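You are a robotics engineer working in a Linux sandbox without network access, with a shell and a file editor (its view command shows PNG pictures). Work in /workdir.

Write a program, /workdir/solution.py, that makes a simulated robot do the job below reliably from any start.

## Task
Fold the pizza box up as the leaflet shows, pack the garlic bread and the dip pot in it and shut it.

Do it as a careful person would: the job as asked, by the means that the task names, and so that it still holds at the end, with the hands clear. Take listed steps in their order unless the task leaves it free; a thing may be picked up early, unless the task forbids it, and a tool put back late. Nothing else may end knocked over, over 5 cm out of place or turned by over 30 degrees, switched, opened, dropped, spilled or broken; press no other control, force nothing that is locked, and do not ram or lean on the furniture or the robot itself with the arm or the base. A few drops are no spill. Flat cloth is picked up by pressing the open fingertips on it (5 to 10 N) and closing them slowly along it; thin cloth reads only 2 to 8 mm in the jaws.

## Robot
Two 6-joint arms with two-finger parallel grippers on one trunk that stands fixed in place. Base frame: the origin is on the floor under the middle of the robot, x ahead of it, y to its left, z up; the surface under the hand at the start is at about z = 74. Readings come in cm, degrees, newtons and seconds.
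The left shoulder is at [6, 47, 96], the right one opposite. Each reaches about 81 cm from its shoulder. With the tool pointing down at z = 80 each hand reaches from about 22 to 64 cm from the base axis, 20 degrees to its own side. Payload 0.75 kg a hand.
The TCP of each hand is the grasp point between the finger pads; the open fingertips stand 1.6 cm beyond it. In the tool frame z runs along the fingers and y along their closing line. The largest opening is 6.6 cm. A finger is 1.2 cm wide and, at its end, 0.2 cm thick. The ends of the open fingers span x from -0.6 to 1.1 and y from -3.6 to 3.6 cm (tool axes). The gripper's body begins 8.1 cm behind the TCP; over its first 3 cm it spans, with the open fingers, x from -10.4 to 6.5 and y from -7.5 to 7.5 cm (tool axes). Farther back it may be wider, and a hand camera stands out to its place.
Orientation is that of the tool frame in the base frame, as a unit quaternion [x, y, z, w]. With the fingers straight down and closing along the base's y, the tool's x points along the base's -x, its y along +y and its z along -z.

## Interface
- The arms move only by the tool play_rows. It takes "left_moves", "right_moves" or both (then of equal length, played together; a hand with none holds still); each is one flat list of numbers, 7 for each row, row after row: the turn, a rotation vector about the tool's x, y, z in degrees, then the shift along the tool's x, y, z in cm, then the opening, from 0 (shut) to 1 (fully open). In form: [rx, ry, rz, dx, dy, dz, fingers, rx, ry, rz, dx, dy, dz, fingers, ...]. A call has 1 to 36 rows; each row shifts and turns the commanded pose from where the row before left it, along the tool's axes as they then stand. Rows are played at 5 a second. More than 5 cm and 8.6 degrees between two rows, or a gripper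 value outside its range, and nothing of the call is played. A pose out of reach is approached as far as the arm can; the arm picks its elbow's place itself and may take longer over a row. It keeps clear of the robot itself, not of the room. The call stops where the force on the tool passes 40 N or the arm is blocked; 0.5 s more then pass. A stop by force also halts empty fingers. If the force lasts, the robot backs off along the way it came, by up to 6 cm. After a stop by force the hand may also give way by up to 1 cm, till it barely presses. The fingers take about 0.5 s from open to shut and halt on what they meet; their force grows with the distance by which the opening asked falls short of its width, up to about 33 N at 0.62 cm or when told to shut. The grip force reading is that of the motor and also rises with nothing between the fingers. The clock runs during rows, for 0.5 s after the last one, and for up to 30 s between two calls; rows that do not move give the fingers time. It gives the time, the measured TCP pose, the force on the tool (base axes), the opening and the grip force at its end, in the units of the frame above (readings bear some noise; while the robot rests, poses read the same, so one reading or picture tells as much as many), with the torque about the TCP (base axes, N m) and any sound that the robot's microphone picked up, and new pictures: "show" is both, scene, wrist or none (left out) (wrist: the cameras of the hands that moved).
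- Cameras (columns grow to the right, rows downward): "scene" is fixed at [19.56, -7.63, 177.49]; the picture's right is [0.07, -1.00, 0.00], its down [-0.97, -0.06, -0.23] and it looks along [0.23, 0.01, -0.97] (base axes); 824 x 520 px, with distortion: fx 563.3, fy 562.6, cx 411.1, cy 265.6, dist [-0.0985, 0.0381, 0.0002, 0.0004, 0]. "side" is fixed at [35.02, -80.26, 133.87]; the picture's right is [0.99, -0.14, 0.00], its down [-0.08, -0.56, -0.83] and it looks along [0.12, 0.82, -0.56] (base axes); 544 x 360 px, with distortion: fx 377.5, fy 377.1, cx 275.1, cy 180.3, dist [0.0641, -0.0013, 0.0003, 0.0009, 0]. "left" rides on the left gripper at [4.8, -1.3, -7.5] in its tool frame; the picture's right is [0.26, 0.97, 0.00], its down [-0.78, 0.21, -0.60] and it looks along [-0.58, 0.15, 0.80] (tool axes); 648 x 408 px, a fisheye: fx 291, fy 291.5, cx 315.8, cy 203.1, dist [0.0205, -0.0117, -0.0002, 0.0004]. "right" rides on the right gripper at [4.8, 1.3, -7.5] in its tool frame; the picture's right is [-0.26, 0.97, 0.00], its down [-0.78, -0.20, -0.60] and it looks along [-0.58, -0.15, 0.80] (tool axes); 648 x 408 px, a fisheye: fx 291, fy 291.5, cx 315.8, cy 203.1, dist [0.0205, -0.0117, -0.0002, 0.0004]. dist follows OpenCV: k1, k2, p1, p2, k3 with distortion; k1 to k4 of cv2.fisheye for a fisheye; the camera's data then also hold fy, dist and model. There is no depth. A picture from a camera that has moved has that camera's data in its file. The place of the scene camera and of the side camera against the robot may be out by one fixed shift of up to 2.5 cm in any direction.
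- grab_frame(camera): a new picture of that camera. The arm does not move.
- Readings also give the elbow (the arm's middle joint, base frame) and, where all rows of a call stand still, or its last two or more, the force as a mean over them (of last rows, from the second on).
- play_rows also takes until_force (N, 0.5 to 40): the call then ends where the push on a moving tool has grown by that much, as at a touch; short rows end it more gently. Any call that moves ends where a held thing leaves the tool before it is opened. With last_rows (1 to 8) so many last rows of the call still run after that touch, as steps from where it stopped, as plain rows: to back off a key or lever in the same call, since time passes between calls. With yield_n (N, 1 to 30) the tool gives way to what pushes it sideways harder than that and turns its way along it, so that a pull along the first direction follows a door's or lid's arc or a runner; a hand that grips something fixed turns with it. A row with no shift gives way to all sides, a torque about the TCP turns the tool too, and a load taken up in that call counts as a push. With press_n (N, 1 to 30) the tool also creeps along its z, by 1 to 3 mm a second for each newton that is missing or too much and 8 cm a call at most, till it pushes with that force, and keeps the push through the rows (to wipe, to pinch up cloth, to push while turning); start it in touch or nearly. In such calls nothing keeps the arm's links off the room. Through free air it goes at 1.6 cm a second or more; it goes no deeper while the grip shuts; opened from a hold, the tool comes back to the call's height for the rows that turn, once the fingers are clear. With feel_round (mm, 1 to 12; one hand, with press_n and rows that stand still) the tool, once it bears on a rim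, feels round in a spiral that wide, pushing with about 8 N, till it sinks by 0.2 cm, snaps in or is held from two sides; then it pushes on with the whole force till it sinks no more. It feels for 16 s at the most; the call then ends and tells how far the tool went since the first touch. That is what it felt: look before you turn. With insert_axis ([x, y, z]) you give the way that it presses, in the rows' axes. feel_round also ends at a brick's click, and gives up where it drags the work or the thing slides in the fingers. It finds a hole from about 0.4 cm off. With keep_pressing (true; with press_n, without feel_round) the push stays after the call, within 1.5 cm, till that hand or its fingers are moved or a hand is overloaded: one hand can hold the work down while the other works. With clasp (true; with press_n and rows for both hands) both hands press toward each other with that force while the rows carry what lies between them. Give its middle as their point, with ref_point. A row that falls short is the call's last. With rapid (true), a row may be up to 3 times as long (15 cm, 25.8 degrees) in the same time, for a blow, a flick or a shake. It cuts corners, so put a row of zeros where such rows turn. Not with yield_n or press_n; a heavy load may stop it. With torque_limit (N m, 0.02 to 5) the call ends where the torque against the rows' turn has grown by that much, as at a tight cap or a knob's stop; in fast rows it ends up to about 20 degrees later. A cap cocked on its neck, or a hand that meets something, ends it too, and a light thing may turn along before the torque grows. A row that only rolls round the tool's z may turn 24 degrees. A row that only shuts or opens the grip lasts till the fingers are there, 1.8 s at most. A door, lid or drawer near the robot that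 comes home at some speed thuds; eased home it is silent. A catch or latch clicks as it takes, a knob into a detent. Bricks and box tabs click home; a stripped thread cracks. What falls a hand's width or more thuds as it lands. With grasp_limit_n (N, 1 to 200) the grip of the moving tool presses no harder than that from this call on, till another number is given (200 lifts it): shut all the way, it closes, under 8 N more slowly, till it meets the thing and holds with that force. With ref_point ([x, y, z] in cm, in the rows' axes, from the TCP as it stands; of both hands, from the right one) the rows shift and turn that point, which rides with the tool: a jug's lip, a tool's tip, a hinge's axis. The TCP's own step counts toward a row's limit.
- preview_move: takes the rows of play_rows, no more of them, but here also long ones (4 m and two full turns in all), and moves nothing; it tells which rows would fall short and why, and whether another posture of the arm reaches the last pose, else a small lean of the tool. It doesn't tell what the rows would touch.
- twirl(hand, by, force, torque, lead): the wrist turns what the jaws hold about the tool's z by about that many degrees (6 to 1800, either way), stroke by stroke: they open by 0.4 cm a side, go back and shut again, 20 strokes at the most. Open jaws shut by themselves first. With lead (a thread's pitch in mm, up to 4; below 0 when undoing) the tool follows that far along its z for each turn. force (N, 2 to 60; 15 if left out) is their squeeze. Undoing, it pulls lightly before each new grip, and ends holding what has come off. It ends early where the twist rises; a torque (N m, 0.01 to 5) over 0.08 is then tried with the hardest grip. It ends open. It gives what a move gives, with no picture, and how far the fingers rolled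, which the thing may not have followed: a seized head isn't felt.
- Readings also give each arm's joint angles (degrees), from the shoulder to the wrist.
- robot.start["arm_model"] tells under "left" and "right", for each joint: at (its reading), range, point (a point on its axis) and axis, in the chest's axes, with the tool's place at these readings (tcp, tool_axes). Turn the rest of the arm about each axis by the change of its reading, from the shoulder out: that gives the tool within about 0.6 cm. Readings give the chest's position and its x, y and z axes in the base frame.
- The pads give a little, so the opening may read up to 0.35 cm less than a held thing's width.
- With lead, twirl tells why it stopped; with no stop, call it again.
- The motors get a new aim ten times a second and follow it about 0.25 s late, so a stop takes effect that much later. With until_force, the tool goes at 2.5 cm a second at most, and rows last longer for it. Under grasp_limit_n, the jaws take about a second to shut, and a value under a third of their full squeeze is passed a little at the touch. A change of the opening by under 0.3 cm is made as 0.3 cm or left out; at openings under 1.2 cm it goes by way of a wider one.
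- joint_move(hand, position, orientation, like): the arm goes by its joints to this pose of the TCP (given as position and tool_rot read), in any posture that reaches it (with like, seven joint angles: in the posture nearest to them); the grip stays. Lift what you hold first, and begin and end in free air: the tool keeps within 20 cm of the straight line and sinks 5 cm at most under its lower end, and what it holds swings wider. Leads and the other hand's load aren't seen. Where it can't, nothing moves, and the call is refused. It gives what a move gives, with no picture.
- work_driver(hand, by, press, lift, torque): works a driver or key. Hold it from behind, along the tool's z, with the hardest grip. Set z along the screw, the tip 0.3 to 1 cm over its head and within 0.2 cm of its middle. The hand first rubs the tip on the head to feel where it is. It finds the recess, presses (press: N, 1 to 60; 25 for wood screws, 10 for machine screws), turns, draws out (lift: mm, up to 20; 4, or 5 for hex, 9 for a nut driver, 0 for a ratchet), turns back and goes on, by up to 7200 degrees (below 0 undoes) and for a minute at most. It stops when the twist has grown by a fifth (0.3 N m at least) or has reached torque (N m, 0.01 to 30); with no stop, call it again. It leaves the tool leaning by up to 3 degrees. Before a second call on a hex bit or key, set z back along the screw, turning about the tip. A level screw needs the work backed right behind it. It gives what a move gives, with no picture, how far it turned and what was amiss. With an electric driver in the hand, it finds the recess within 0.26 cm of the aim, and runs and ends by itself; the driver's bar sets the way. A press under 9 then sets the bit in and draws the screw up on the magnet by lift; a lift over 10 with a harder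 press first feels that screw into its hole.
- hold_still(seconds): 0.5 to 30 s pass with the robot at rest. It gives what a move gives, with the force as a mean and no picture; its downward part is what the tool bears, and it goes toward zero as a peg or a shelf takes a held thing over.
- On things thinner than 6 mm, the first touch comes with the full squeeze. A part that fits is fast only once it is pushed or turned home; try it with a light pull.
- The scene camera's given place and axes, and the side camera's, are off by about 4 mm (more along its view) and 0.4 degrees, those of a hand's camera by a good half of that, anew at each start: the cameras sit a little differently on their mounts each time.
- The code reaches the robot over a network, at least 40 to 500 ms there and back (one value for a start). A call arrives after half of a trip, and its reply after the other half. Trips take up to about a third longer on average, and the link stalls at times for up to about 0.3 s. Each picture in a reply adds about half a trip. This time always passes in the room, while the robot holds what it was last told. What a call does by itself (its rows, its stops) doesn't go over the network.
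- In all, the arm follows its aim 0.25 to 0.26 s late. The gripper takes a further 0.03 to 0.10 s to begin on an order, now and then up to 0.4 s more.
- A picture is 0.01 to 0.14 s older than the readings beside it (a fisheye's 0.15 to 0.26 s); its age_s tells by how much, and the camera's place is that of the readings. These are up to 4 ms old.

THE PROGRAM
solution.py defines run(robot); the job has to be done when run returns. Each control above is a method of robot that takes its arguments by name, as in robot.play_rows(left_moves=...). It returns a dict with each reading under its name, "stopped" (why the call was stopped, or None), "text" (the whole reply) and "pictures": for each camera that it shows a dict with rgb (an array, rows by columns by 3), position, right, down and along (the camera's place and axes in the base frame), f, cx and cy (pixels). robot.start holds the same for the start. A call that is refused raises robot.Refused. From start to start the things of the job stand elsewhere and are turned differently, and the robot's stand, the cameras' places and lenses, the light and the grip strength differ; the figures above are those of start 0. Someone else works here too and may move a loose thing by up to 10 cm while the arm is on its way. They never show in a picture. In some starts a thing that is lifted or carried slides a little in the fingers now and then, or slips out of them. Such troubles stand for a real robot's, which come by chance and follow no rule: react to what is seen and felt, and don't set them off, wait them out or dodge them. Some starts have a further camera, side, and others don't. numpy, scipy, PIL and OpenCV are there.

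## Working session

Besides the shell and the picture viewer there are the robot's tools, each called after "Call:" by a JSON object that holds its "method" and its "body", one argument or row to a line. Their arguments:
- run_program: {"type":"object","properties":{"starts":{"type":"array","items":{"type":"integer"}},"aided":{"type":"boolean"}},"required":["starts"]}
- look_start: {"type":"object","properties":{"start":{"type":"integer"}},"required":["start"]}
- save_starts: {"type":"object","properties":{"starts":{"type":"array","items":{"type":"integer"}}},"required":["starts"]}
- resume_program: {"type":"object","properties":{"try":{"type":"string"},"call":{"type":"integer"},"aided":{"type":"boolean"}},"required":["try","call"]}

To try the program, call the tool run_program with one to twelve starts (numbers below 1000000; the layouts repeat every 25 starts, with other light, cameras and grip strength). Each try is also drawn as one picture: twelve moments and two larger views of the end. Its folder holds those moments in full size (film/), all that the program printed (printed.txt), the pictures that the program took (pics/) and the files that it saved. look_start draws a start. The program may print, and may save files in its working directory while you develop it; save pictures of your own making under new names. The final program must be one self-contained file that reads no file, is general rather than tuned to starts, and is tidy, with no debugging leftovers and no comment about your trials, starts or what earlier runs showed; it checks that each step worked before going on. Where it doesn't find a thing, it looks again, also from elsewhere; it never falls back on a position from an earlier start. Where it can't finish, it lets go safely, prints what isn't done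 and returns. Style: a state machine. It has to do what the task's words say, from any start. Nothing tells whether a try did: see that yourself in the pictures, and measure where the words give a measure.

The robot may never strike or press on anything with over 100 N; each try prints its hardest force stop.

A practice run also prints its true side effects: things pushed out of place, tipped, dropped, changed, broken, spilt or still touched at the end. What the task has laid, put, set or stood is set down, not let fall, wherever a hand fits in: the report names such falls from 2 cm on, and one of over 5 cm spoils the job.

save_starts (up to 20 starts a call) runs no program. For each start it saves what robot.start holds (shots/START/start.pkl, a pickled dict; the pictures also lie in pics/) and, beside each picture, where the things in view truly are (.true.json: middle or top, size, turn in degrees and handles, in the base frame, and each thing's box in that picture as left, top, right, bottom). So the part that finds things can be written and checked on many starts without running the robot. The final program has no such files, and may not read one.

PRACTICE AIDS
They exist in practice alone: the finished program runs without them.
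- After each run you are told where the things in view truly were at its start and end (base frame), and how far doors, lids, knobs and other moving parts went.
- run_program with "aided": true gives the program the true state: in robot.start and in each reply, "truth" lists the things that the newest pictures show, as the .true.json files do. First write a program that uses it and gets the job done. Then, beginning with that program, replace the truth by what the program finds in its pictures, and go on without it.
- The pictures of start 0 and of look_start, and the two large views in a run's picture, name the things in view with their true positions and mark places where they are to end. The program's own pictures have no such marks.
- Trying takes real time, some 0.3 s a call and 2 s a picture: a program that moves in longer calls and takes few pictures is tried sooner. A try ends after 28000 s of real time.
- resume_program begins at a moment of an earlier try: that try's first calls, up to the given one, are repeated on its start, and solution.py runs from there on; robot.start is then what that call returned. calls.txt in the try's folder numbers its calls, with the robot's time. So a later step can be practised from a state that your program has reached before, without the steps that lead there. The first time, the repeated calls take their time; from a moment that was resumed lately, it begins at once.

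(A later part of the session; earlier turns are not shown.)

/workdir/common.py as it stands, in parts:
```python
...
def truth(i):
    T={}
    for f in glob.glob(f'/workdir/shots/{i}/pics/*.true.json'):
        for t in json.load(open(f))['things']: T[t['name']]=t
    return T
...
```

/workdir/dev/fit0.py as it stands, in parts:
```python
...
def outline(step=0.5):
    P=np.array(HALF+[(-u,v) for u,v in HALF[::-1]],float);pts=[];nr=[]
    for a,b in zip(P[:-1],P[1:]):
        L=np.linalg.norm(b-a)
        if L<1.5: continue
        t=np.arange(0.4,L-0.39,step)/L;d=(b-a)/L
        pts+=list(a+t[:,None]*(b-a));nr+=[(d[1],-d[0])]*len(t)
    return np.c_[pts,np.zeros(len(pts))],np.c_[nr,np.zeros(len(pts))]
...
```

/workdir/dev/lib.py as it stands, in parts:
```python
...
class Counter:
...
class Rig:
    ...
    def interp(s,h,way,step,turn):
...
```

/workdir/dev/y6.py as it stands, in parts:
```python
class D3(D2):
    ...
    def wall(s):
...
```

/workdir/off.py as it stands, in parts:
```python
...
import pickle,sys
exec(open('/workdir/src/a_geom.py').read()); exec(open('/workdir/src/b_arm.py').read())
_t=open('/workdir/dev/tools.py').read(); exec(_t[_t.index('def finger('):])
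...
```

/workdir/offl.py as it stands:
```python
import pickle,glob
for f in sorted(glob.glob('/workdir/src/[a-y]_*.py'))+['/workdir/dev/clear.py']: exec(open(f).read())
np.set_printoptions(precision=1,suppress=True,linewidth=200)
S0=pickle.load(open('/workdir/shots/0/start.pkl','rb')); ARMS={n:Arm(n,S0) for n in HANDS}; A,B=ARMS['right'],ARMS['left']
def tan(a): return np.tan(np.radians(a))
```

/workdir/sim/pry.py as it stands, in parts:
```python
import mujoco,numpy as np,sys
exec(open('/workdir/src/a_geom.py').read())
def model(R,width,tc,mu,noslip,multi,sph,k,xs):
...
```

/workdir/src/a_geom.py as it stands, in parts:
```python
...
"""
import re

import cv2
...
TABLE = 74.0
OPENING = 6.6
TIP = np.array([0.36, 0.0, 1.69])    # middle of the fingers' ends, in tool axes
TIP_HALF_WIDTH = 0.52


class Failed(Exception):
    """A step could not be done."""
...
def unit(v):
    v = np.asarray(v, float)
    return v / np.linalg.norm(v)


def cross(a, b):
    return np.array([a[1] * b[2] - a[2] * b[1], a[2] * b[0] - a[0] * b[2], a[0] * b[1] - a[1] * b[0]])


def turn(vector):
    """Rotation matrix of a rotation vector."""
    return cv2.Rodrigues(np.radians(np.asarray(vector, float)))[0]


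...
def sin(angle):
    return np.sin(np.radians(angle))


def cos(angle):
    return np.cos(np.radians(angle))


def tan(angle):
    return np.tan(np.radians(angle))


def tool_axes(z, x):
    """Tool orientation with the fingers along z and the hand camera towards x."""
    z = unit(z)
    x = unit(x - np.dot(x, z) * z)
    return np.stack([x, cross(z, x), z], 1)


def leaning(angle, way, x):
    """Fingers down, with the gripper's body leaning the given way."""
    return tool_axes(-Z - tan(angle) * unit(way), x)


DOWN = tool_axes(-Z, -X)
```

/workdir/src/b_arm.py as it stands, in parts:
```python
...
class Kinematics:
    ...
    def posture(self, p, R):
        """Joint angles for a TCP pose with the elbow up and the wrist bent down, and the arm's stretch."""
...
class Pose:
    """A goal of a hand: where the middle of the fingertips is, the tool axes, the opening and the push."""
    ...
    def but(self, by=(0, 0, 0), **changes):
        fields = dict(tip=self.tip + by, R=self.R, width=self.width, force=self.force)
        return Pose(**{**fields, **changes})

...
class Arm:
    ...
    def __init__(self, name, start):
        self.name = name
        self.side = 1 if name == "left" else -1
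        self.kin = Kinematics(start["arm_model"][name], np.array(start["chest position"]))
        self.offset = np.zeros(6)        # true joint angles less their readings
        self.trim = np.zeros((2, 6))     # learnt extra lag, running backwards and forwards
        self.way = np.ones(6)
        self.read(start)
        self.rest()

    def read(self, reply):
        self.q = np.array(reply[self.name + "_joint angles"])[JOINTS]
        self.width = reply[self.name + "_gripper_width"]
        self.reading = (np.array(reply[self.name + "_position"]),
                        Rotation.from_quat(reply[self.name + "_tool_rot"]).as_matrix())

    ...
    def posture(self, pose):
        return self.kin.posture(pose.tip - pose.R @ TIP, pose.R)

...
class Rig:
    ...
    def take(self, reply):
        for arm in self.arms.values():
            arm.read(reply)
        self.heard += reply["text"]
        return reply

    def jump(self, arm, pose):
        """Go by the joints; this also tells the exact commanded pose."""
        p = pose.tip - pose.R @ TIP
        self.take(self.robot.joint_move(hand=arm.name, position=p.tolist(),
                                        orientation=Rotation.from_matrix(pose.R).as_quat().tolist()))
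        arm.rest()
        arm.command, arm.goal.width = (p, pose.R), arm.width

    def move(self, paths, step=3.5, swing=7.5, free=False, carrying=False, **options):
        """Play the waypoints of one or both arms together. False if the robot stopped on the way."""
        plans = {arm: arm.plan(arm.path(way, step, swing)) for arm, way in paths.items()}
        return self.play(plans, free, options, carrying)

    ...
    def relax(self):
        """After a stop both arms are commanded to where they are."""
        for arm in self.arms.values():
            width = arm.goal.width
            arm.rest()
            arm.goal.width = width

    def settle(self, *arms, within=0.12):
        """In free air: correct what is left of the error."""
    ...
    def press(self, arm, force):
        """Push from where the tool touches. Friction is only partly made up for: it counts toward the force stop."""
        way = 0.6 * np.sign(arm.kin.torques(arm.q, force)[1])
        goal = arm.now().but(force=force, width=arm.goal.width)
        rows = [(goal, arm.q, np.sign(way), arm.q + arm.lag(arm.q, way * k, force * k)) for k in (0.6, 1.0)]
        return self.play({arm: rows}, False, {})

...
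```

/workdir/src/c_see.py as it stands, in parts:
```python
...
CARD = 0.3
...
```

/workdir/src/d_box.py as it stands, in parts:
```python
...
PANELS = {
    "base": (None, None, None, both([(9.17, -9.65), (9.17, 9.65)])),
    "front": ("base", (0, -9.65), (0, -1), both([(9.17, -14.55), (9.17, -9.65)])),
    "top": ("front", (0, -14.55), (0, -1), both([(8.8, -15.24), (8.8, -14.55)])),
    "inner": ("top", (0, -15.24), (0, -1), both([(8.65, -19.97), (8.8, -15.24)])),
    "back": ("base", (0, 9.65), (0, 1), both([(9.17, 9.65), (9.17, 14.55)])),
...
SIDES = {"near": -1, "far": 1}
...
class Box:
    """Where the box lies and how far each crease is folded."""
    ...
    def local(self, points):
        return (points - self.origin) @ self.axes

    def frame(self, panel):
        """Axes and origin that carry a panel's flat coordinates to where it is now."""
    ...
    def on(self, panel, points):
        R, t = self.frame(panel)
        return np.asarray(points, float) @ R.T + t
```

```bash
cd /workdir; cp -r src src_old; cat > src/f_act.py <<'E'
# ---------------------------------------------------------------- what the hands do

SHUT = 0.3                        # opening of the fingers when they serve as one peg
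PEG_END = np.array([0.52, 0.37])  # half size of that peg's end along the tool's x and y
NO_PUSH = np.zeros(3)
FULL_GRIP = 200


def peg(R, towards):
    """Poses of the shut fingers, given by the place of their lower corner on the side 'towards'."""
    corner = PEG_END @ np.abs(towards @ R[:, :2]) * towards - PEG_END @ np.abs(R[2, :2]) * Z
    return lambda point, force=NO_PUSH: Pose(point - corner, R, SHUT, force)


def pad(R, towards, width):
    """Poses of the open fingers, given by the place of the lower corner of the pad that faces 'towards'."""
    across = R[:, 1] * np.sign(R[:, 1] @ towards)
    middle = across * width / 2 + (PEG_END[0] * abs(R[2, 0]) + 0.2 * max(0.0, across[2])) * Z
    return lambda point, force=NO_PUSH: Pose(point + middle, R, width, force)


def polar(angle, first, second):
    """The direction at an angle from the first towards the second, and the one square to it."""
    return cos(angle) * first + sin(angle) * second, cos(angle) * second - sin(angle) * first


class Hands:
    """The moves that the steps are made of. The fore hand is on the side of the front wall, the aft hand on the lid's."""

    def __init__(self, rig, eyes):
        self.rig, self.eyes = rig, eyes

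    @property
    def box(self):
        return self.eyes.box

    @property
    def aft(self):
        return self.rig.arms["left" if self.box.V[1] > 0 else "right"]

    @property
    def fore(self):
        return self.other(self.aft)

    def other(self, arm):
        return self.rig.arms["right" if arm.side > 0 else "left"]

    def own(self, arm):
        """Along the box, towards the arm's own side."""
        return self.box.V if arm is self.aft else -self.box.V

    def station(self, x, y, angle):
        """A place of the box that is given for a lid on the left, mirrored if the lid lies on the right."""
        return np.array([x, y, angle] if self.aft.side > 0 else [x, -y, 180 - angle], float)

    def go(self, arm, *poses, **options):
        self.together({arm: list(poses)}, **options)

    def together(self, paths, **options):
        if not self.rig.move(paths, **options):
            raise Failed("the robot stopped")

    def dwell(self, seconds):
        self.rig.take(self.rig.robot.hold_still(seconds=seconds))

    @staticmethod
    def over(arm, pose, height):
        """Waypoints to a pose: up, across and down."""
        start, end = (p.but(Z * max(0.0, TABLE + height - p.tip[2]), force=NO_PUSH) for p in (arm.goal, pose))
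        return [start, *arm.across(start, end), pose]

    def travel(self, arm, pose, height=8):
        self.go(arm, *self.over(arm, pose, height), free=True)

    def stand_back(self, *arms):
        """Take the hands to where their cameras see the box from its ends."""
        paths = {}
        for arm in arms or self.rig.arms.values():
            height = self.box.height() + 4 if arm is self.aft else 11
            way = unit([-0.45, arm.side, 0])
            pose = Pose([31, arm.side * (30 if arm is self.aft else 24), TABLE + max(14, height)], leaning(15, way, way), OPENING)
            *rise, last = self.over(arm, pose, max(10, height))
            paths[arm] = [p.but(width=arm.goal.width) for p in rise] + [last]
        self.together(paths, free=True, grasp_limit_n=FULL_GRIP)

    def stand(self, arm, point, R, force=16, height=8):
        """Hold card down on the table with the shut fingers."""
        pose = Pose(point + (CARD + 0.1) * Z, R, SHUT)
        self.travel(arm, pose.but(0.8 * Z), height)
        self.go(arm, pose, pose.but(force=-3 * Z), step=0.4)
        if not self.rig.press(arm, -force * Z):
            raise Failed("the robot stopped")

    @staticmethod
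    def relief(arm, point, most=25):
        """Slope of the fingers away from the shoulder that keeps the arm from stretching."""
        reach = (point - arm.shoulder) * [1, 1, 0]
        return unit(reach) * tan(np.clip((np.linalg.norm(reach) - 47) * 2.5, 0, most))

    def slide(self, place, force=5):
        """Push the flat blank along the table with the shut fingers of both hands."""
        start = self.box.place
        count = 2 + int((np.linalg.norm(place[:2] - start[:2]) + 0.4 * abs(place[2] - start[2])) / 1.5)
        boxes = [Box(start + t * (place - start)) for t in np.linspace(0, 1, count)]
        inward = np.clip(29 - self.box.at(0, 22)[0], 0, 6)
        down, along = {}, {}
        for arm, spot in ((self.fore, (0, -4, CARD)), (self.aft, (inward, 22 - inward, CARD))):
            points = [box.at(*spot) for box in boxes]
            poses = [Pose(p, tool_axes(-Z + self.relief(arm, p), -X - 0.5 * unit(p - arm.shoulder)), SHUT) for p in points]
            push = force * (0.7 * unit(points[-1] - points[0] + 1e-6) - Z)
            down[arm] = self.over(arm, poses[0].but(0.8 * Z), 6)
            along[arm] = [poses[0], poses[0].but(force=-force * Z), *[p.but(force=push) for p in poses], poses[-1], poses[-1].but(4 * Z)]
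        self.together(down, free=True)
        self.together(along, step=2)

    def meet(self, arm, finger, hinge, out, length, push, height):
        """Run the fingertips along the table to a panel's edge. Returns the pose that pushes on it."""
        def at(reach, level, force=NO_PUSH):
            return finger(hinge + (length + reach) * out + level * Z, force)

        self.travel(arm, at(0.8, 0.6), height)
        rows = [at(0.8, 0), at(0.8, -0.1, -2 * Z), at(0.4, -0.1, -Z), at(0, -0.1, -Z)]
        if push:
            rows += [at(0, -0.1, -Z - 0.35 * push * out), at(0, -0.1, -4 * Z - 0.55 * push * out)]
        self.go(arm, *rows, step=0.4)
        return at(0, -0.1, -4 * Z - push * out)

    @staticmethod
    def rim(finger, hinge, out, length, angle, push, pull):
        """The fingertips at the rim of a panel that stands at the angle; they push towards the crease and pull round it."""
        along, round_ = polar(angle, out, Z)
        point = (hinge + (length - np.interp(angle, [45, 90, 130], [0, 0.9, 0.7])) * along
                 + np.interp(angle, [45, 100], [-0.1, 0.15]) * Z - np.interp(angle, [0, 90], [0, 0.15]) * round_
                 + np.interp(angle, [45, 75, 100], [0, 0.5, 0]) * out)
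        return finger(point, pull * min(1, angle / 12) * round_ - push * np.interp(angle, [20, 45, 90], [1, 0.5, 0]) * along)

    def pry(self, arm, finger, hinge, out, length, push, pull, upto, height):
        """Lift a panel off the table by the friction of the fingertips on its edge, and let it spring back."""
        first = self.meet(arm, finger, hinge, out, length, push, height)
        self.go(arm, first, first, *[self.rim(finger, hinge, out, length, a, push, pull * np.interp(a, [20, 36], [1, 0.6]))
                                     for a in [*np.linspace(0, upto, 7), upto]],
                finger(hinge + (length + 1.5) * out + (length * sin(upto) + 0.3) * Z), step=1.5)

    def sweep(self, arm, finger, hinge, out, length, start, upto, push, last, height):
        """Turn a panel that stands off the table up and over, and stay there till the crease has set."""
        def at(angle, push, pull):
            return self.rim(finger, hinge, out, length, angle, push, pull)

        if start < 15:
            self.meet(arm, finger, hinge, out, length, 0, height)
        else:
            self.travel(arm, finger(hinge + (length + 1.2) * out + max(0.5, length * sin(start) - 1.2) * Z), height)
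        angles = np.linspace(max(3, start - 10), upto, int((upto - start) / 8) + 2)
        self.go(arm, at(angles[0] - 2, push / 2, 0), *[at(a, push, np.interp(a, [upto - 14, upto], [4.5, last])) for a in angles])
        self.dwell(6)
        back = [at(a, 0, 0) for a in np.linspace(upto - 10, 0.55 * upto, 5)]
        self.go(arm, *back, back[-1].but(2.5 * out + 0.5 * Z), step=1.2)

    def haul(self, arm, grip, place):
        """Take the box by a wall and slide it to a place; grip gives the hand's pose for a box."""
        start = self.box.place
        pose = grip(self.box)
        self.travel(arm, pose.but(width=4.5))
        self.go(arm, *[pose.but(width=w) for w in (3, 1.5, 0, 0)], grasp_limit_n=22)
        self.go(arm, *[grip(Box(start + t * (place - start))) for t in np.linspace(0, 1, 5)], step=2, swing=5, free=True)
        self.eyes.expect(place)

    def side_grip(self, arm, sign, v):
        way = 1 if arm is self.aft else -1
        return lambda box: Pose(box.at(sign * 9.17, v, 2.4), leaning(22, way * box.V, way * box.V), 0)

    @staticmethod
    def front_grip(box):
        return Pose(box.at(0, -9.3, 2), leaning(12, -box.V, -box.U), 0)

    def let_go(self, arm):
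        pose = arm.goal.but(width=3.0, force=NO_PUSH)
        self.go(arm, pose, pose, pose.but(6 * Z), grasp_limit_n=FULL_GRIP)

    def fork(self, arm, at, start, upto, up, height, wait=6):
        """Take a panel loosely between the fingers, turn it about its crease, wait, and let it spring back.

        'at' gives the hand's pose for an angle of the panel and a share of the pull."""
        first = at(start, 0)
        self.travel(arm, first.but(5 * up, width=5), height)
        self.go(arm, first.but(width=5), first.but(width=2.5), first, first,
                *[at(a, 1) for a in np.linspace(start + 5, upto, int((upto - start) / 10))], step=1.3)
        self.dwell(wait)
        back = [at(a, 0).but(width=w) for a, w in zip(np.linspace(upto - 5, 0.54 * upto, 6), (1.3, 1.4, 1.6, 1.9, 2.2, 2.4))]
        self.go(arm, *back, step=2)
        return back[-1]

E
cat > src/g_job.py <<'E'
# ---------------------------------------------------------------- the job

SQUEEZE = {"garlic bread": 4, "dip pot": 8}
CARRIER = {"garlic bread": "left", "dip pot": "right"}
FRONT_CHAIN = ("front", "top", "inner")


class Job(Hands):
    """The state machine. A state is a method that does a step, checks it, and names the next state."""

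    def look(self, **ranges):
        """Find the box anew; the creases named may stand anywhere within their ranges."""
        return self.eyes.look({name.replace("_", " "): span for name, span in ranges.items()})

    # -------- before folding

    def survey(self):
        for arm in self.rig.arms.values():
            self.rig.jump(arm, Pose([28, arm.side * 52, TABLE + 30], DOWN, OPENING))
        self.eyes.survey()
        return "make_room"

    def make_room(self):
        """Lay the bread and the pot aside if the blank or the hands need their place."""
        for name, hand in CARRIER.items():
            arm = self.rig.arms[hand]
            x, y = (self.eyes.find(name).outline() * [1, arm.side, 0]).min(0)[:2]
            if not (y > 36 if arm is self.fore else y > 56 or (x > 49 and y > 39)):
                self.carry(name, np.array([56, arm.side * 46, TABLE]), -X, 4)
                self.travel(arm, Pose([28, arm.side * 52, TABLE + 30], DOWN, OPENING))
        return "position"

    def position(self):
        goal = self.station(39, -8, -18)
        for _ in range(7):
            off = goal - self.look().place
            if np.linalg.norm(off[:2]) < 1.2 and abs(off[2]) < 4:
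                self.stand_back()
                return "sides"
            place = self.box.place + off * [1, 1, 1.25] / max(1, abs(off[2]) / 30)
            self.slide(place)
            self.eyes.expect((place + self.box.place) / 2, np.abs(place - self.box.place) / 2)
        raise Failed("the blank does not slide into reach")

    # -------- sides and ears

    def sides(self):
        for name in ("far", "near"):
            if self.box.angles[name + " side"] < 80:
                self.fold_side(name)
        return "ears"

    def fold_side(self, name):
        sign, side = SIDES[name], name + " side"
        arm, v, away, outward = (self.fore, 1.5, 48, 8) if sign > 0 else (self.aft, 3.0, 40, 0)
        holder = self.other(arm)
        self.stand(holder, self.box.at(0, v), leaning(31, polar(away, self.own(holder), -sign * self.box.U)[0], -self.box.U), 17)
        box = self.look()
        for attempt in range(14):
            out, R, angle = sign * box.U, leaning(25, self.own(arm), -box.U), box.angles[side]
            height = 8 if attempt == 0 or angle > 15 else 2
            if angle < 6:
                push = (12, 9, 13, 10)[attempt % 4]
                self.pry(arm, peg(R, -out), box.at(sign * 9.17, v - sign * 0.7), out, 4.87, push, 8, 36, height)
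                box = self.eyes.look({side: (0, 30)})
            else:
                finger = peg(turn(cross(Z, out) * outward) @ R, -out)
                self.sweep(arm, finger, box.at(sign * 9.17, v - sign * 6), out, 4.87, angle, 152, 6, 12, height)
                box = self.eyes.look({side: (0, 110), name + " front ear": (-60, 5), name + " back ear": (-60, 5)})
            if box.angles[side] > 80:
                self.stand_back()
                self.look()
                return
        raise Failed(f"the {side} does not come up")

    def ears(self):
        for name in SIDES:
            for end in ("back", "front"):
                for upto in (150, 158, None):
                    if self.box.angles[f"{name} {end} ear"] > 72:
                        break
                    if not upto:
                        raise Failed(f"the {name} {end} ear does not stay in")
                    self.fold_ear(name, end, upto)
        return "hook"

    def fold_ear(self, name, end, upto):
        sign, way, ear = SIDES[name], 1 if end == "back" else -1, f"{name} {end} ear"
        arm = self.aft if way > 0 else self.fore
        holder = self.other(arm)
        place = (35, 1 - 3 * way, -10) if sign > 0 else (42, -3 - 3 * way, -10 if way > 0 else 3)
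        self.haul(holder, self.side_grip(holder, sign, -5.8 * way), self.station(*place))
        box = self.eyes.look({name + " side": (80, 100)})

        def at(angle, pull):
            along, round_ = polar(angle, way * box.V, -sign * box.U)
            point = box.at(sign * 9.17, way * 9.32, 2.7) + 4.2 * along
            R = tool_axes(-Z + along * (along @ self.relief(arm, point)), sign * along)
            return Pose(point + 0.3 * pull * round_, R, 0.9, 1.5 * pull * round_)

        last = self.fork(arm, at, np.clip(box.angles[ear], -20, 80), upto, Z, 8)
        self.go(arm, last.but(5 * Z))
        self.let_go(holder)
        self.stand_back()
        self.eyes.look({ear: (-50, 110), name + " side": (70, 105)})

    # -------- the front wall

    def hook(self):
        """Crease the top of the front wall, so that one hand can roll it over the ears."""
        if self.box.angles["top"] > 50:
            return "front_wall"
        self.haul(self.aft, self.side_grip(self.aft, -1, 2), self.station(35.5, 2.5, 0))
        self.let_go(self.aft)
        box = self.look()
        if box.angles["top"] < 20:
            self.stand(self.aft, box.at(0, 0), leaning(25, box.V, -box.U), 17)
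            self.loosen(self.fore, "inner", -19.97, ("front",), 0.8, (8, 10, 6), 5, 40)
            self.bend_top()
        self.stand(self.aft, self.box.at(0, 2), leaning(27, self.box.V, -self.box.U), 17)
        box = self.look(front=(0, 20), top=(0, 60))
        finger = peg(leaning(25, 0.15 * box.U - box.V, -box.U), box.V)
        self.sweep(self.fore, finger, box.at(0, -14.55), -box.V, 5.42, box.angles["front"] + box.angles["top"], 130, 4, 5, 2)
        if self.look(front=(0, 25), top=(0, 100)).angles["top"] < 50:
            raise Failed("the top of the front wall does not take its crease")
        return "front_wall"

    def loosen(self, arm, panel, v, creases, enough, pushes, pull, upto):
        """Pry up an end of the blank till its edge stays off the table."""
        box, way = self.look(), np.sign(v)
        for attempt in range(8):
            if box.on(panel, [0, v, -CARD / 2])[2] > TABLE + enough:
                return
            out = way * box.V
            self.pry(arm, pad(leaning(8, out, -box.U), -out, 3.2), box.at(0, way * 9.65), out, abs(v) - 9.65,
                     pushes[attempt % len(pushes)], pull, upto, 8 if attempt == 0 else 2)
            box = self.eyes.look({crease: (0, 22) for crease in creases})
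        raise Failed("an end of the blank does not come off the table")

    def bend_top(self):
        box = self.box
        R = leaning(35, 0.15 * box.U - box.V, -box.U)
        _, v, height = box.local(box.on("inner", [0, -19.97, 0]))
        self.travel(self.fore, pad(R, box.V, 2.6)(box.at(0, v - 1.2, 0.5)), 2)
        self.go(self.fore, pad(R, box.V, 2.6)(box.at(0, v + 0.6 * (min(height, 2) - 0.5), 0.25)), step=0.5)
        self.rig.settle(self.fore)
        self.stand(self.aft, box.at(0, -12.4), leaning(35, box.V, -box.U), 17)
        box = self.look(front=(0, 5), top=(0, 15))

        def at(angle, pull=0):
            along, round_ = polar(angle, -box.V, Z)
            finger = pad(R, box.V, np.interp(angle, [10, 55], [2.6, 1.6]))
            return finger(box.at(0, -14.55) + 4.8 * along, pull * (round_ - 0.6 * along))

        self.go(self.fore, *[at(a, 7) for a in range(6, 36, 5)], *[at(a, 5) for a in range(40, 71, 6)])
        self.dwell(3)
        self.go(self.fore, at(55), at(40), at(30).but(-1.5 * box.V), step=1.2)

    def front_wall(self):
        self.stand(self.aft, self.box.at(0, 5.5), leaning(27, self.box.V, -self.box.U))
        if self.look().angles["front"] < 35:
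            self.raise_front()
            if self.look(front=(0, 70)).angles["front"] < 35:
                raise Failed("the front wall does not come up")
        self.roll_over()
        clicked = self.work_tabs_home()
        self.let_go(self.fore)
        self.stand_back()
        angles = self.look(front=(35, 95), top=(60, 105), inner=(0, 105)).angles
        if angles["front"] < 80 or not (clicked or angles["top"] + angles["inner"] > 170):
            raise Failed("the tabs of the inner wall are not in their slots")
        return "back_wall"

    def raise_front(self):
        box = self.box
        finger = peg(leaning(38, 0.15 * box.U - box.V, -box.U), box.V)

        def at(angle, pull=0, off=0):
            along, round_ = polar(angle, -box.V, Z)
            point = (box.at(0, -9.65 - off, 0.15) + np.interp(angle, [20, 50], [5.0, 4.0]) * along
                     - np.interp(angle, [20, 50, 90], [0.3, 0.6, 0.15]) * round_)
            return finger(point, pull * (round_ - np.interp(angle, [20, 60], [1.2, 0]) * along))

        self.travel(self.fore, at(6, 0, 3.2).but(0.3 * Z), 7)
        self.go(self.fore, at(6, 0, 1), at(6), at(6, 2), *[at(a, 5) for a in range(10, 46, 5)], step=0.6)
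        self.go(self.fore, *[at(a, 5) for a in range(48, 89, 5)])
        self.dwell(5)
        self.go(self.fore, *[at(a) for a in (80, 70, 60, 50)], at(45, 0, 1.5), step=1.2)

    def straddle(self, v, height, lean, width, force=NO_PUSH):
        """The fore hand astride the front wall, given by the tip of its outer finger."""
        box = self.box
        R = tool_axes(-Z + tan(lean) * box.V + np.interp(lean, [10, 30], [0.12, -0.1]) * box.U, -box.U)
        return pad(R, box.V, width)(box.at(0, v, height), force)

    def roll_over(self):
        """The outer finger holds the wall upright while the inner one turns the inner wall down."""
        box, arm = self.box, self.fore
        front, top, inner = (box.angles[name] for name in FRONT_CHAIN)

        def contact(front, top, inner, radius):
            return box.local(box.but(front=front, top=top, inner=inner).on("inner", [0, -15.24 - radius, -CARD / 2]))[1:]

        def span(point, outer_height, force):
            dv, dh = point - [-9.8, min(outer_height, point[1])]
            return self.straddle(-9.8, point[1] - dh, np.degrees(np.arctan2(dh, dv)), np.hypot(dv, dh), force)

        lean, top = 38, min(top + 4, 90)
        width = (contact(90, top, inner, 1.9)[0] + 9.8) / cos(lean)
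        rising = [self.straddle(*(contact(a, top, inner, 1.9) - width * np.array([cos(lean), sin(lean)])), lean, width, push * box.V)
                  for a, push in zip(np.linspace(front, 90, 7), (0, 2, 3, 4, 4, 4, 4))]
        self.travel(arm, rising[0].but(0.6 * Z - 1.5 * box.V), 8)
        self.go(arm, *rising, step=1)
        held = box.local(rising[-1].tip)[2] - width / 2 * sin(lean)
        self.go(arm, *[span(contact(90, top + t * (92 - top), inner, 1.9 + 1.8 * t), held + t * (3.4 - held), 3 * box.V - 4 * t * Z)
                       for t in np.linspace(0.2, 1, 5)], step=0.5, swing=3)
        for angles in ((10, 20, 30), (40, 50, 60)):
            self.go(arm, *[span(contact(90, 92, max(a, inner), 3.7), 3.4, 3 * cos(a) * box.V - 6 * cos(a) * Z) for a in angles], step=0.4, swing=3)
        self.go(arm, self.straddle(-9.9, 0.6, 0, 3.1), step=0.3)

    def work_tabs_home(self):
        """Squeeze the double wall and rock it: the tabs creep over the floor till they click into their slots."""
        arm, self.rig.heard = self.fore, ""
        squeeze = arm.goal.but(width=0, force=NO_PUSH)
        self.go(arm, squeeze, squeeze, squeeze)
        for lean in (4, 12, 4, -4) * 8:
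            if "click" in self.rig.heard:
                break
            pose = self.straddle(-9.8, 0.6, lean, arm.width, -6 * self.box.V).but(width=0)
            self.go(arm, pose, pose)
        pose = self.straddle(-9.8, 0.6, 0, arm.width).but(width=0)
        self.go(arm, pose, pose)
        return "click" in self.rig.heard

    # -------- the lid

    def back_wall(self):
        box = self.box
        self.stand(self.fore, box.at(0, 2), leaning(25, -box.V, -box.U), 14)
        self.loosen(self.aft, "flap", 37.02, ("back", "lid"), 1.0, (9, 7, 11), 1.5, 32)
        box = self.box
        finger = pad(leaning(35, box.V, -box.U), -box.V, 2.0)

        def at(back, lid):
            raised = box.but(back=back, lid=lid)
            if back + lid > 55:
                return finger(raised.on("flap", [0, 35, -CARD / 2]))
            point = raised.on("flap", [0, 37.02, -CARD / 2]) - 2 * polar(55, box.V, Z)[0]
            return finger(point + max(0.0, TABLE + 0.3 - point[2]) * polar(55, box.V, Z)[0])

        back, lid = box.angles["back"], box.angles["lid"]
        self.travel(self.aft, at(back, lid).but(2.5 * box.V), 2)
        self.go(self.aft, at(back, lid), *[at(a, min(11, lid + a - back)) for a in np.linspace(back + 3, 92, 14)])
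        self.dwell(5)
        down = [at(a, 0) for a in np.linspace(85, 40, 5)]
        self.go(self.aft, *down, down[-1].but(3 * box.V + 3 * Z))
        angles = self.look(back=(0, 70), lid=(0, 25)).angles
        if angles["back"] + angles["lid"] < 20:
            raise Failed("the back wall does not come up")
        self.haul(self.fore, self.front_grip, self.station(38.5, -1, 3))
        self.let_go(self.fore)
        return "wings"

    def see_lid(self, **ranges):
        angles = self.box.angles
        return self.look(back=(angles["back"] - 20, angles["back"] + 12), lid=(angles["lid"] - 10, angles["lid"] + 10), **ranges)

    def wings(self):
        box = self.see_lid()
        self.stand(self.fore, box.at(0, 4), leaning(25, -box.V, -box.U), 14)
        for name in ("far", "near"):
            wing = name + " wing"
            for attempt in range(5):
                angle = self.see_lid(**({name + "_wing": (0, 125)} if attempt else {})).angles[wing]
                if angle > 90:
                    break
                if attempt == 4:
                    raise Failed(f"the {wing} does not stay in")
                (self.fork_wing if angle < 55 else self.crush_wing)(name)
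                self.stand_back(self.aft)
        return "flap"

    def fork_wing(self, name):
        box, sign = self.box, SIDES[name]
        across, up, normal = box.frame("lid")[0].T

        def at(angle, pull):
            along, round_ = polar(angle, sign * across, normal)
            slope = np.interp(along @ box.U, [-1, -0.7, 0, 1], [0, 0.22, 0.7, 0.12])
            point = box.on("lid", [sign * 8.7, 28.8, 0]) + (3.2 - 1.5 * slope) * along
            return Pose(point + 0.25 * pull * round_, tool_axes(-up - slope * along, along), 0.6, pull * round_)

        last = self.fork(self.aft, at, box.angles[name + " wing"], 148, up, box.height() + 4, 5)
        self.go(self.aft, last.but(5 * up))

    def crush_wing(self, name):
        """Squeeze a half folded wing flat on the lid, so that it springs back to a little over square."""
        box, sign, arm = self.box, SIDES[name], self.aft
        across, up, normal = box.frame("lid")[0].T
        out = sign * across

        def at(angle, extra=0.0, push=0.0):
            edge = 4.1 * polar(angle, out, normal)[0]
            roll = np.interp(angle, [60, 90, 130], [38, 28, 0])
            closing = polar(roll, normal, out)[0]
            width = (edge @ normal + 0.3) / cos(roll)
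            point = box.on("lid", [sign * 8.7, 28.6, 0]) + edge + np.interp(angle, [100, 130, 165], [0, -0.3, 0.3]) * out
            return Pose(point + (0.15 - width / 2) * closing, tool_axes(-up, (box.U @ closing) * closing - box.U),
                        min(OPENING, width + extra), -push * out)

        start = box.angles[name + " wing"]
        self.travel(arm, at(start, 1.6).but(9 * up), box.height() + 4)
        self.go(arm, at(start, 1.6), at(start, 0.5))
        self.go(arm, *[at(a, 0, 3) for a in [*np.linspace(start, 170, 11), 170]], step=0.6, swing=4)
        self.dwell(7)
        self.go(arm, at(160), at(150), at(140), at(130), at(120, 0.5), at(110, 1), at(105, 1.3), step=1)
        self.go(arm, arm.goal.but(9 * up), free=True)

    def flap(self):
        """The flap is left springy: its push on the inner wall keeps the lid shut."""
        for _ in range(3):
            box = self.box
            if box.angles["flap"] > 35:
                self.stand_back()
                return "pack"
            _, up, normal = box.frame("lid")[0].T

            def at(angle, _):
                along = polar(angle, up, normal)[0]
                return Pose(box.on("lid", [0, 32.87, 0]) + 1.2 * along, tool_axes(-along, -box.U), 0.6)

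            last = self.fork(self.aft, at, box.angles["flap"], 100, up, box.height() + 4, 3)
            self.go(self.aft, last.but(-5 * last.R[:, 2]))
            self.stand_back(self.aft)
            self.see_lid(flap=(0, 80))
        raise Failed("the flap does not take its crease")

    # -------- the bread and the pot

    def grasp_for(self, arm, thing, place, way):
        """Tool axes for taking a thing and for setting it down lengthwise along 'way', leaning that way."""
        def strain(point, R):
            q, stretch = arm.posture(Pose(point, R, 0))
            return (max(0, stretch - 52) ** 2 + max(0, 22 - stretch) ** 2 + max(0, 28 - q[4]) + max(0, q[4] - 100)
                    + max(0, abs(q[5]) - 150))

        best = (np.inf,)
        for end in thing.ends():
            for lean, tip in itertools.product((0, 10, 20, 30), (0, -6, 6, -12, 12)):
                R = turn(end * tip) @ leaning(lean, end, end)
                S = turn(Z * np.degrees(np.arctan2(cross(end, way)[2], end @ way))) @ R
                cost = strain(thing.centre, R) + strain(place, S) + 0.05 * lean + 0.05 * tip ** 2 + abs(arm.posture(Pose(thing.centre, R, 0))[0][5]) / 200
                best = min(best, (cost, R, S), key=lambda choice: choice[0])
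        return best[1:]

    def carry(self, name, place, way, height):
        """Take a thing, carry it at the height and set it down."""
        arm = self.rig.arms[CARRIER[name]]
        thing = self.eyes.find(name)
        for _ in range(4):
            R, S = self.grasp_for(arm, thing, place, way)
            grasp = Pose(thing.centre + (0.25 + 0.52 * abs(R[2, 0]) + 3.3 * abs(R[2, 1])) * Z, R, OPENING)
            self.travel(arm, grasp.but(5 * Z), self.box.height() + 5)
            self.rig.settle(arm)
            thing, before = self.eyes.find(name, arm), thing
            if thing.distance(before) < 0.3:
                break
        else:
            raise Failed(f"the {name} does not stay in its place")
        self.go(arm, grasp.but(2 * Z), grasp, step=1)
        self.go(arm, *[grasp.but(width=0)] * 7, grasp_limit_n=SQUEEZE[name])
        if arm.width < 3.5:
            raise Failed(f"the {name} is not in the fingers")
        down = Pose(place + (grasp.tip[2] - TABLE) * Z, S, 0)
        self.go(arm, *self.over(arm, down.but(1.5 * Z), height), free=True, carrying=True)
        self.go(arm, down, down.but(-0.1 * Z), step=0.5, carrying=True)
        free = down.but(width=min(OPENING, arm.width + 1.2))
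        self.go(arm, free, free, free, free.but(8 * Z), grasp_limit_n=FULL_GRIP)

    def pack(self):
        for name in ("dip pot", "garlic bread"):
            arm = self.rig.arms[CARRIER[name]]
            box = self.see_lid()
            if not self.packed(name):
                spot = box.at(3.3, 0, CARD) + 3.5 * self.own(arm) if name == "dip pot" else box.at(-2.8, 0.3, CARD)
                self.carry(name, spot, self.own(arm), 7.5 if arm is self.fore else box.height() + 3)
                self.stand_back()
                if not self.packed(name):
                    raise Failed(f"the {name} does not lie in the box")
        return "shut"

    def packed(self, name):
        u, v, _ = np.abs(self.box.local(self.eyes.find(name).outline())).max(0)
        return u < 7.8 and v < 8.5

    # -------- shutting

    def shut(self):
        box, fore, aft = self.see_lid(), self.fore, self.aft
        stop = peg(leaning(50, -box.V, -box.U), box.V)
        self.travel(fore, stop(box.at(0, -10.6, 3.3)), 9)
        self.go(fore, stop(box.at(0, -9.9, 3.3)), step=0.4)

        def at(back, lid, radius, lean, width=SHUT):
            R = leaning(lean, box.V, -box.U)
            point = box.but(back=back, lid=lid).on("lid", [0, 14.55 + radius, -0.27])
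            return Pose(point - R[:, 1] * np.sign(R[2, 1]) * (width / 2 + 0.1), R, width)

        back, lid = box.angles["back"], box.angles["lid"]
        under = at(back, lid, 16.5, 50).but(-1.6 * Z)
        self.travel(aft, under.but(5 * box.V + Z), box.height() + 4)
        self.go(aft, under)
        self.go(aft, *[at(*step) for step in ((back + 10, lid, 16, 50), (55, 5, 16, 48), (75, 14, 14, 45), (85, 25, 9, 45),
                                              (90, 40, 5.5, 42, 4), (90, 55, 5.2, 40, OPENING), (90, 68, 5.2, 37, OPENING))], step=1.2)
        self.look(back=(80, 95), lid=(55, 80))
        self.tuck()
        self.stand_back()
        self.dwell(3)
        angles = self.look(back=(20, 95), lid=(20, 100), flap=(40, 100)).angles
        if angles["back"] < 80 or angles["back"] + angles["lid"] < 172:
            raise Failed("the lid does not stay shut")
        return "done"

    def tuck(self):
        """The aft hand bears down on the lid's hinge while the fore hand pushes the flap in behind the front wall."""
        box, fore, aft = self.box, self.fore, self.aft
        R = leaning(33, box.V, -box.U)
        finger = peg(leaning(22, -box.V, -box.U), box.V)

        def bear(height, force=0):
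            return Pose(box.at(0, 9.85, height - OPENING * sin(33)) + R[:, 1] * np.sign(R[2, 1]) * OPENING / 2, R, OPENING, -force * Z)

        self.go(aft, bear(7.0), step=0.5)
        clear = fore.goal.but(-2.5 * box.V)
        self.go(fore, clear, *fore.across(clear, finger(box.at(0, -13, 6.2))), free=True)
        self.rig.settle(fore)
        self.go(fore, *[finger(box.at(0, v, 6.2), push * box.V) for v, push in ((-11, 1), (-10, 3), (-9, 4), (-8.4, 5))], step=0.5)
        for height, force in ((6.4, 4), (6.0, 8), (5.6, 12), (5.3, 14)):
            self.together({fore: [finger(box.at(0, -8.4, 5.5), 5 * box.V)], aft: [bear(height, force)]}, step=0.3)
        self.go(fore, finger(box.at(0, -11, 5.6)), step=1)
        self.go(aft, bear(5.2, 14))
        self.dwell(6)
        self.go(aft, bear(5.7), bear(7.7).but(box.V), step=0.4)

    # -------- running the states

    def recover(self):
        """Let go, lift the hands clear and look at everything anew."""
        self.rig.relax()
        arms = self.rig.arms.values()
        self.together({arm: [arm.goal.but(width=min(OPENING, arm.width + 1.5))] * 3 for arm in arms if arm.goal.width < SHUT}
                      or {arm: [arm.goal] for arm in arms}, grasp_limit_n=FULL_GRIP)
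        self.together({arm: [arm.goal.but(-6 * arm.goal.R[:, 2])] for arm in arms})
        self.stand_back()
        self.eyes.look(None)

    def run(self, state="survey"):
        setbacks = collections.Counter()
        while state != "done":
            try:
                state = getattr(self, state)()
            except Failed as trouble:
                setbacks[state] += 1
                print(f"{state}: {trouble}")
                self.recover()
                if setbacks[state] > 2:
                    return

E
cat > /tmp/p.py <<'E'
import re
s=open('/workdir/src/a_geom.py').read()
s=s.replace("import re\n","import collections\nimport itertools\nimport re\n").replace("TIP_HALF_WIDTH = 0.52\n","")
open('/workdir/src/a_geom.py','w').write(s)
s=open('/workdir/src/b_arm.py').read()
s=s.replace("        self.offset = np.zeros(6) ","        self.shoulder = self.kin.upright[2][1]\n        self.offset = np.zeros(6) ")
open('/workdir/src/b_arm.py','w').write(s)
s=open('/workdir/src/d_box.py').read()
s=s.rstrip('\n')+'''

    def corners(self, panel):
        return self.on(panel, [(u, v, 0) for u, v in PANELS[panel][3]])

    def height(self):
        return max(self.corners(panel)[:, 2].max() for panel in PANELS) - TABLE

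'''
open('/workdir/src/d_box.py','w').write(s)
E
python3 /tmp/p.py; python3 -c "
exec(open('offl.py').read().replace('[a-y]','[a-d]')); print(A.shoulder,B.shoulder)"
```

```text
[  6. -47.  96.] [ 6. 47. 96.]
```

```bash
cd /workdir; ls runs/012*/pics | head -8; head -8 runs/012*/calls.txt | cut -c1-120; ls runs/083*/pics; tail -2 runs/083*/calls.txt | cut -c1-100; python3 - <<'E'
from common import *
for i in (3,4): print(truth(i)['garlic bread'],truth(i)['pizza box'],truth(i)['pizza box inside'])
E
```

```text
000_left.json
000_left.png
000_right.json
000_right.png
000_scene.json
000_scene.png
000_side.json
000_side.png
1 2.0 s joint_move
2 4.0 s joint_move
3 4.1 s grab_frame
4 4.2 s grab_frame
5 7.4 s play_rows
6 7.4 s grab_frame
7 7.5 s grab_frame
8 9.4 s play_rows
221_left.json
221_left.png
176 410.9 s play_rows
177 411.0 s grab_frame
{'name': 'garlic bread', 'centre': [49.4, 32.9, 75.2], 'size': [14.0, 5.4, 2.4], 'yaw': -74.0, 'tilt': 0, 'foot_top_z': [74.0, 76.4], 'box': [377, 175, 461, 208]} {'name': 'pizza box', 'centre': [41.4, -5.5, 74.1], 'size': [18.3, 19.3, 0.3], 'yaw': 18.0, 'tilt': 0, 'foot_top_z': [74.0, 74.3], 'box': [74, -4, 261, 156]} {'name': 'pizza box inside', 'top': [41.3, -5.3, 74.3], 'size': [15.6, 15.6], 'yaw': 18.0}
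{'name': 'garlic bread', 'centre': [31.7, 26.7, 75.2], 'size': [14.0, 5.4, 2.4], 'yaw': 151.0, 'tilt': 0, 'foot_top_z': [74.0, 76.4], 'box': [472, 149, 548, 218]} {'name': 'pizza box', 'centre': [39.6, -22.9, 74.1], 'size': [18.3, 19.3, 0.3], 'yaw': 29.0, 'tilt': 0, 'foot_top_z': [74.0, 74.3], 'box': [33, 19, 191, 146]} {'name': 'pizza box inside', 'top': [39.6, -22.7, 74.3], 'size': [15.6, 15.6], 'yaw': 29.0}
```

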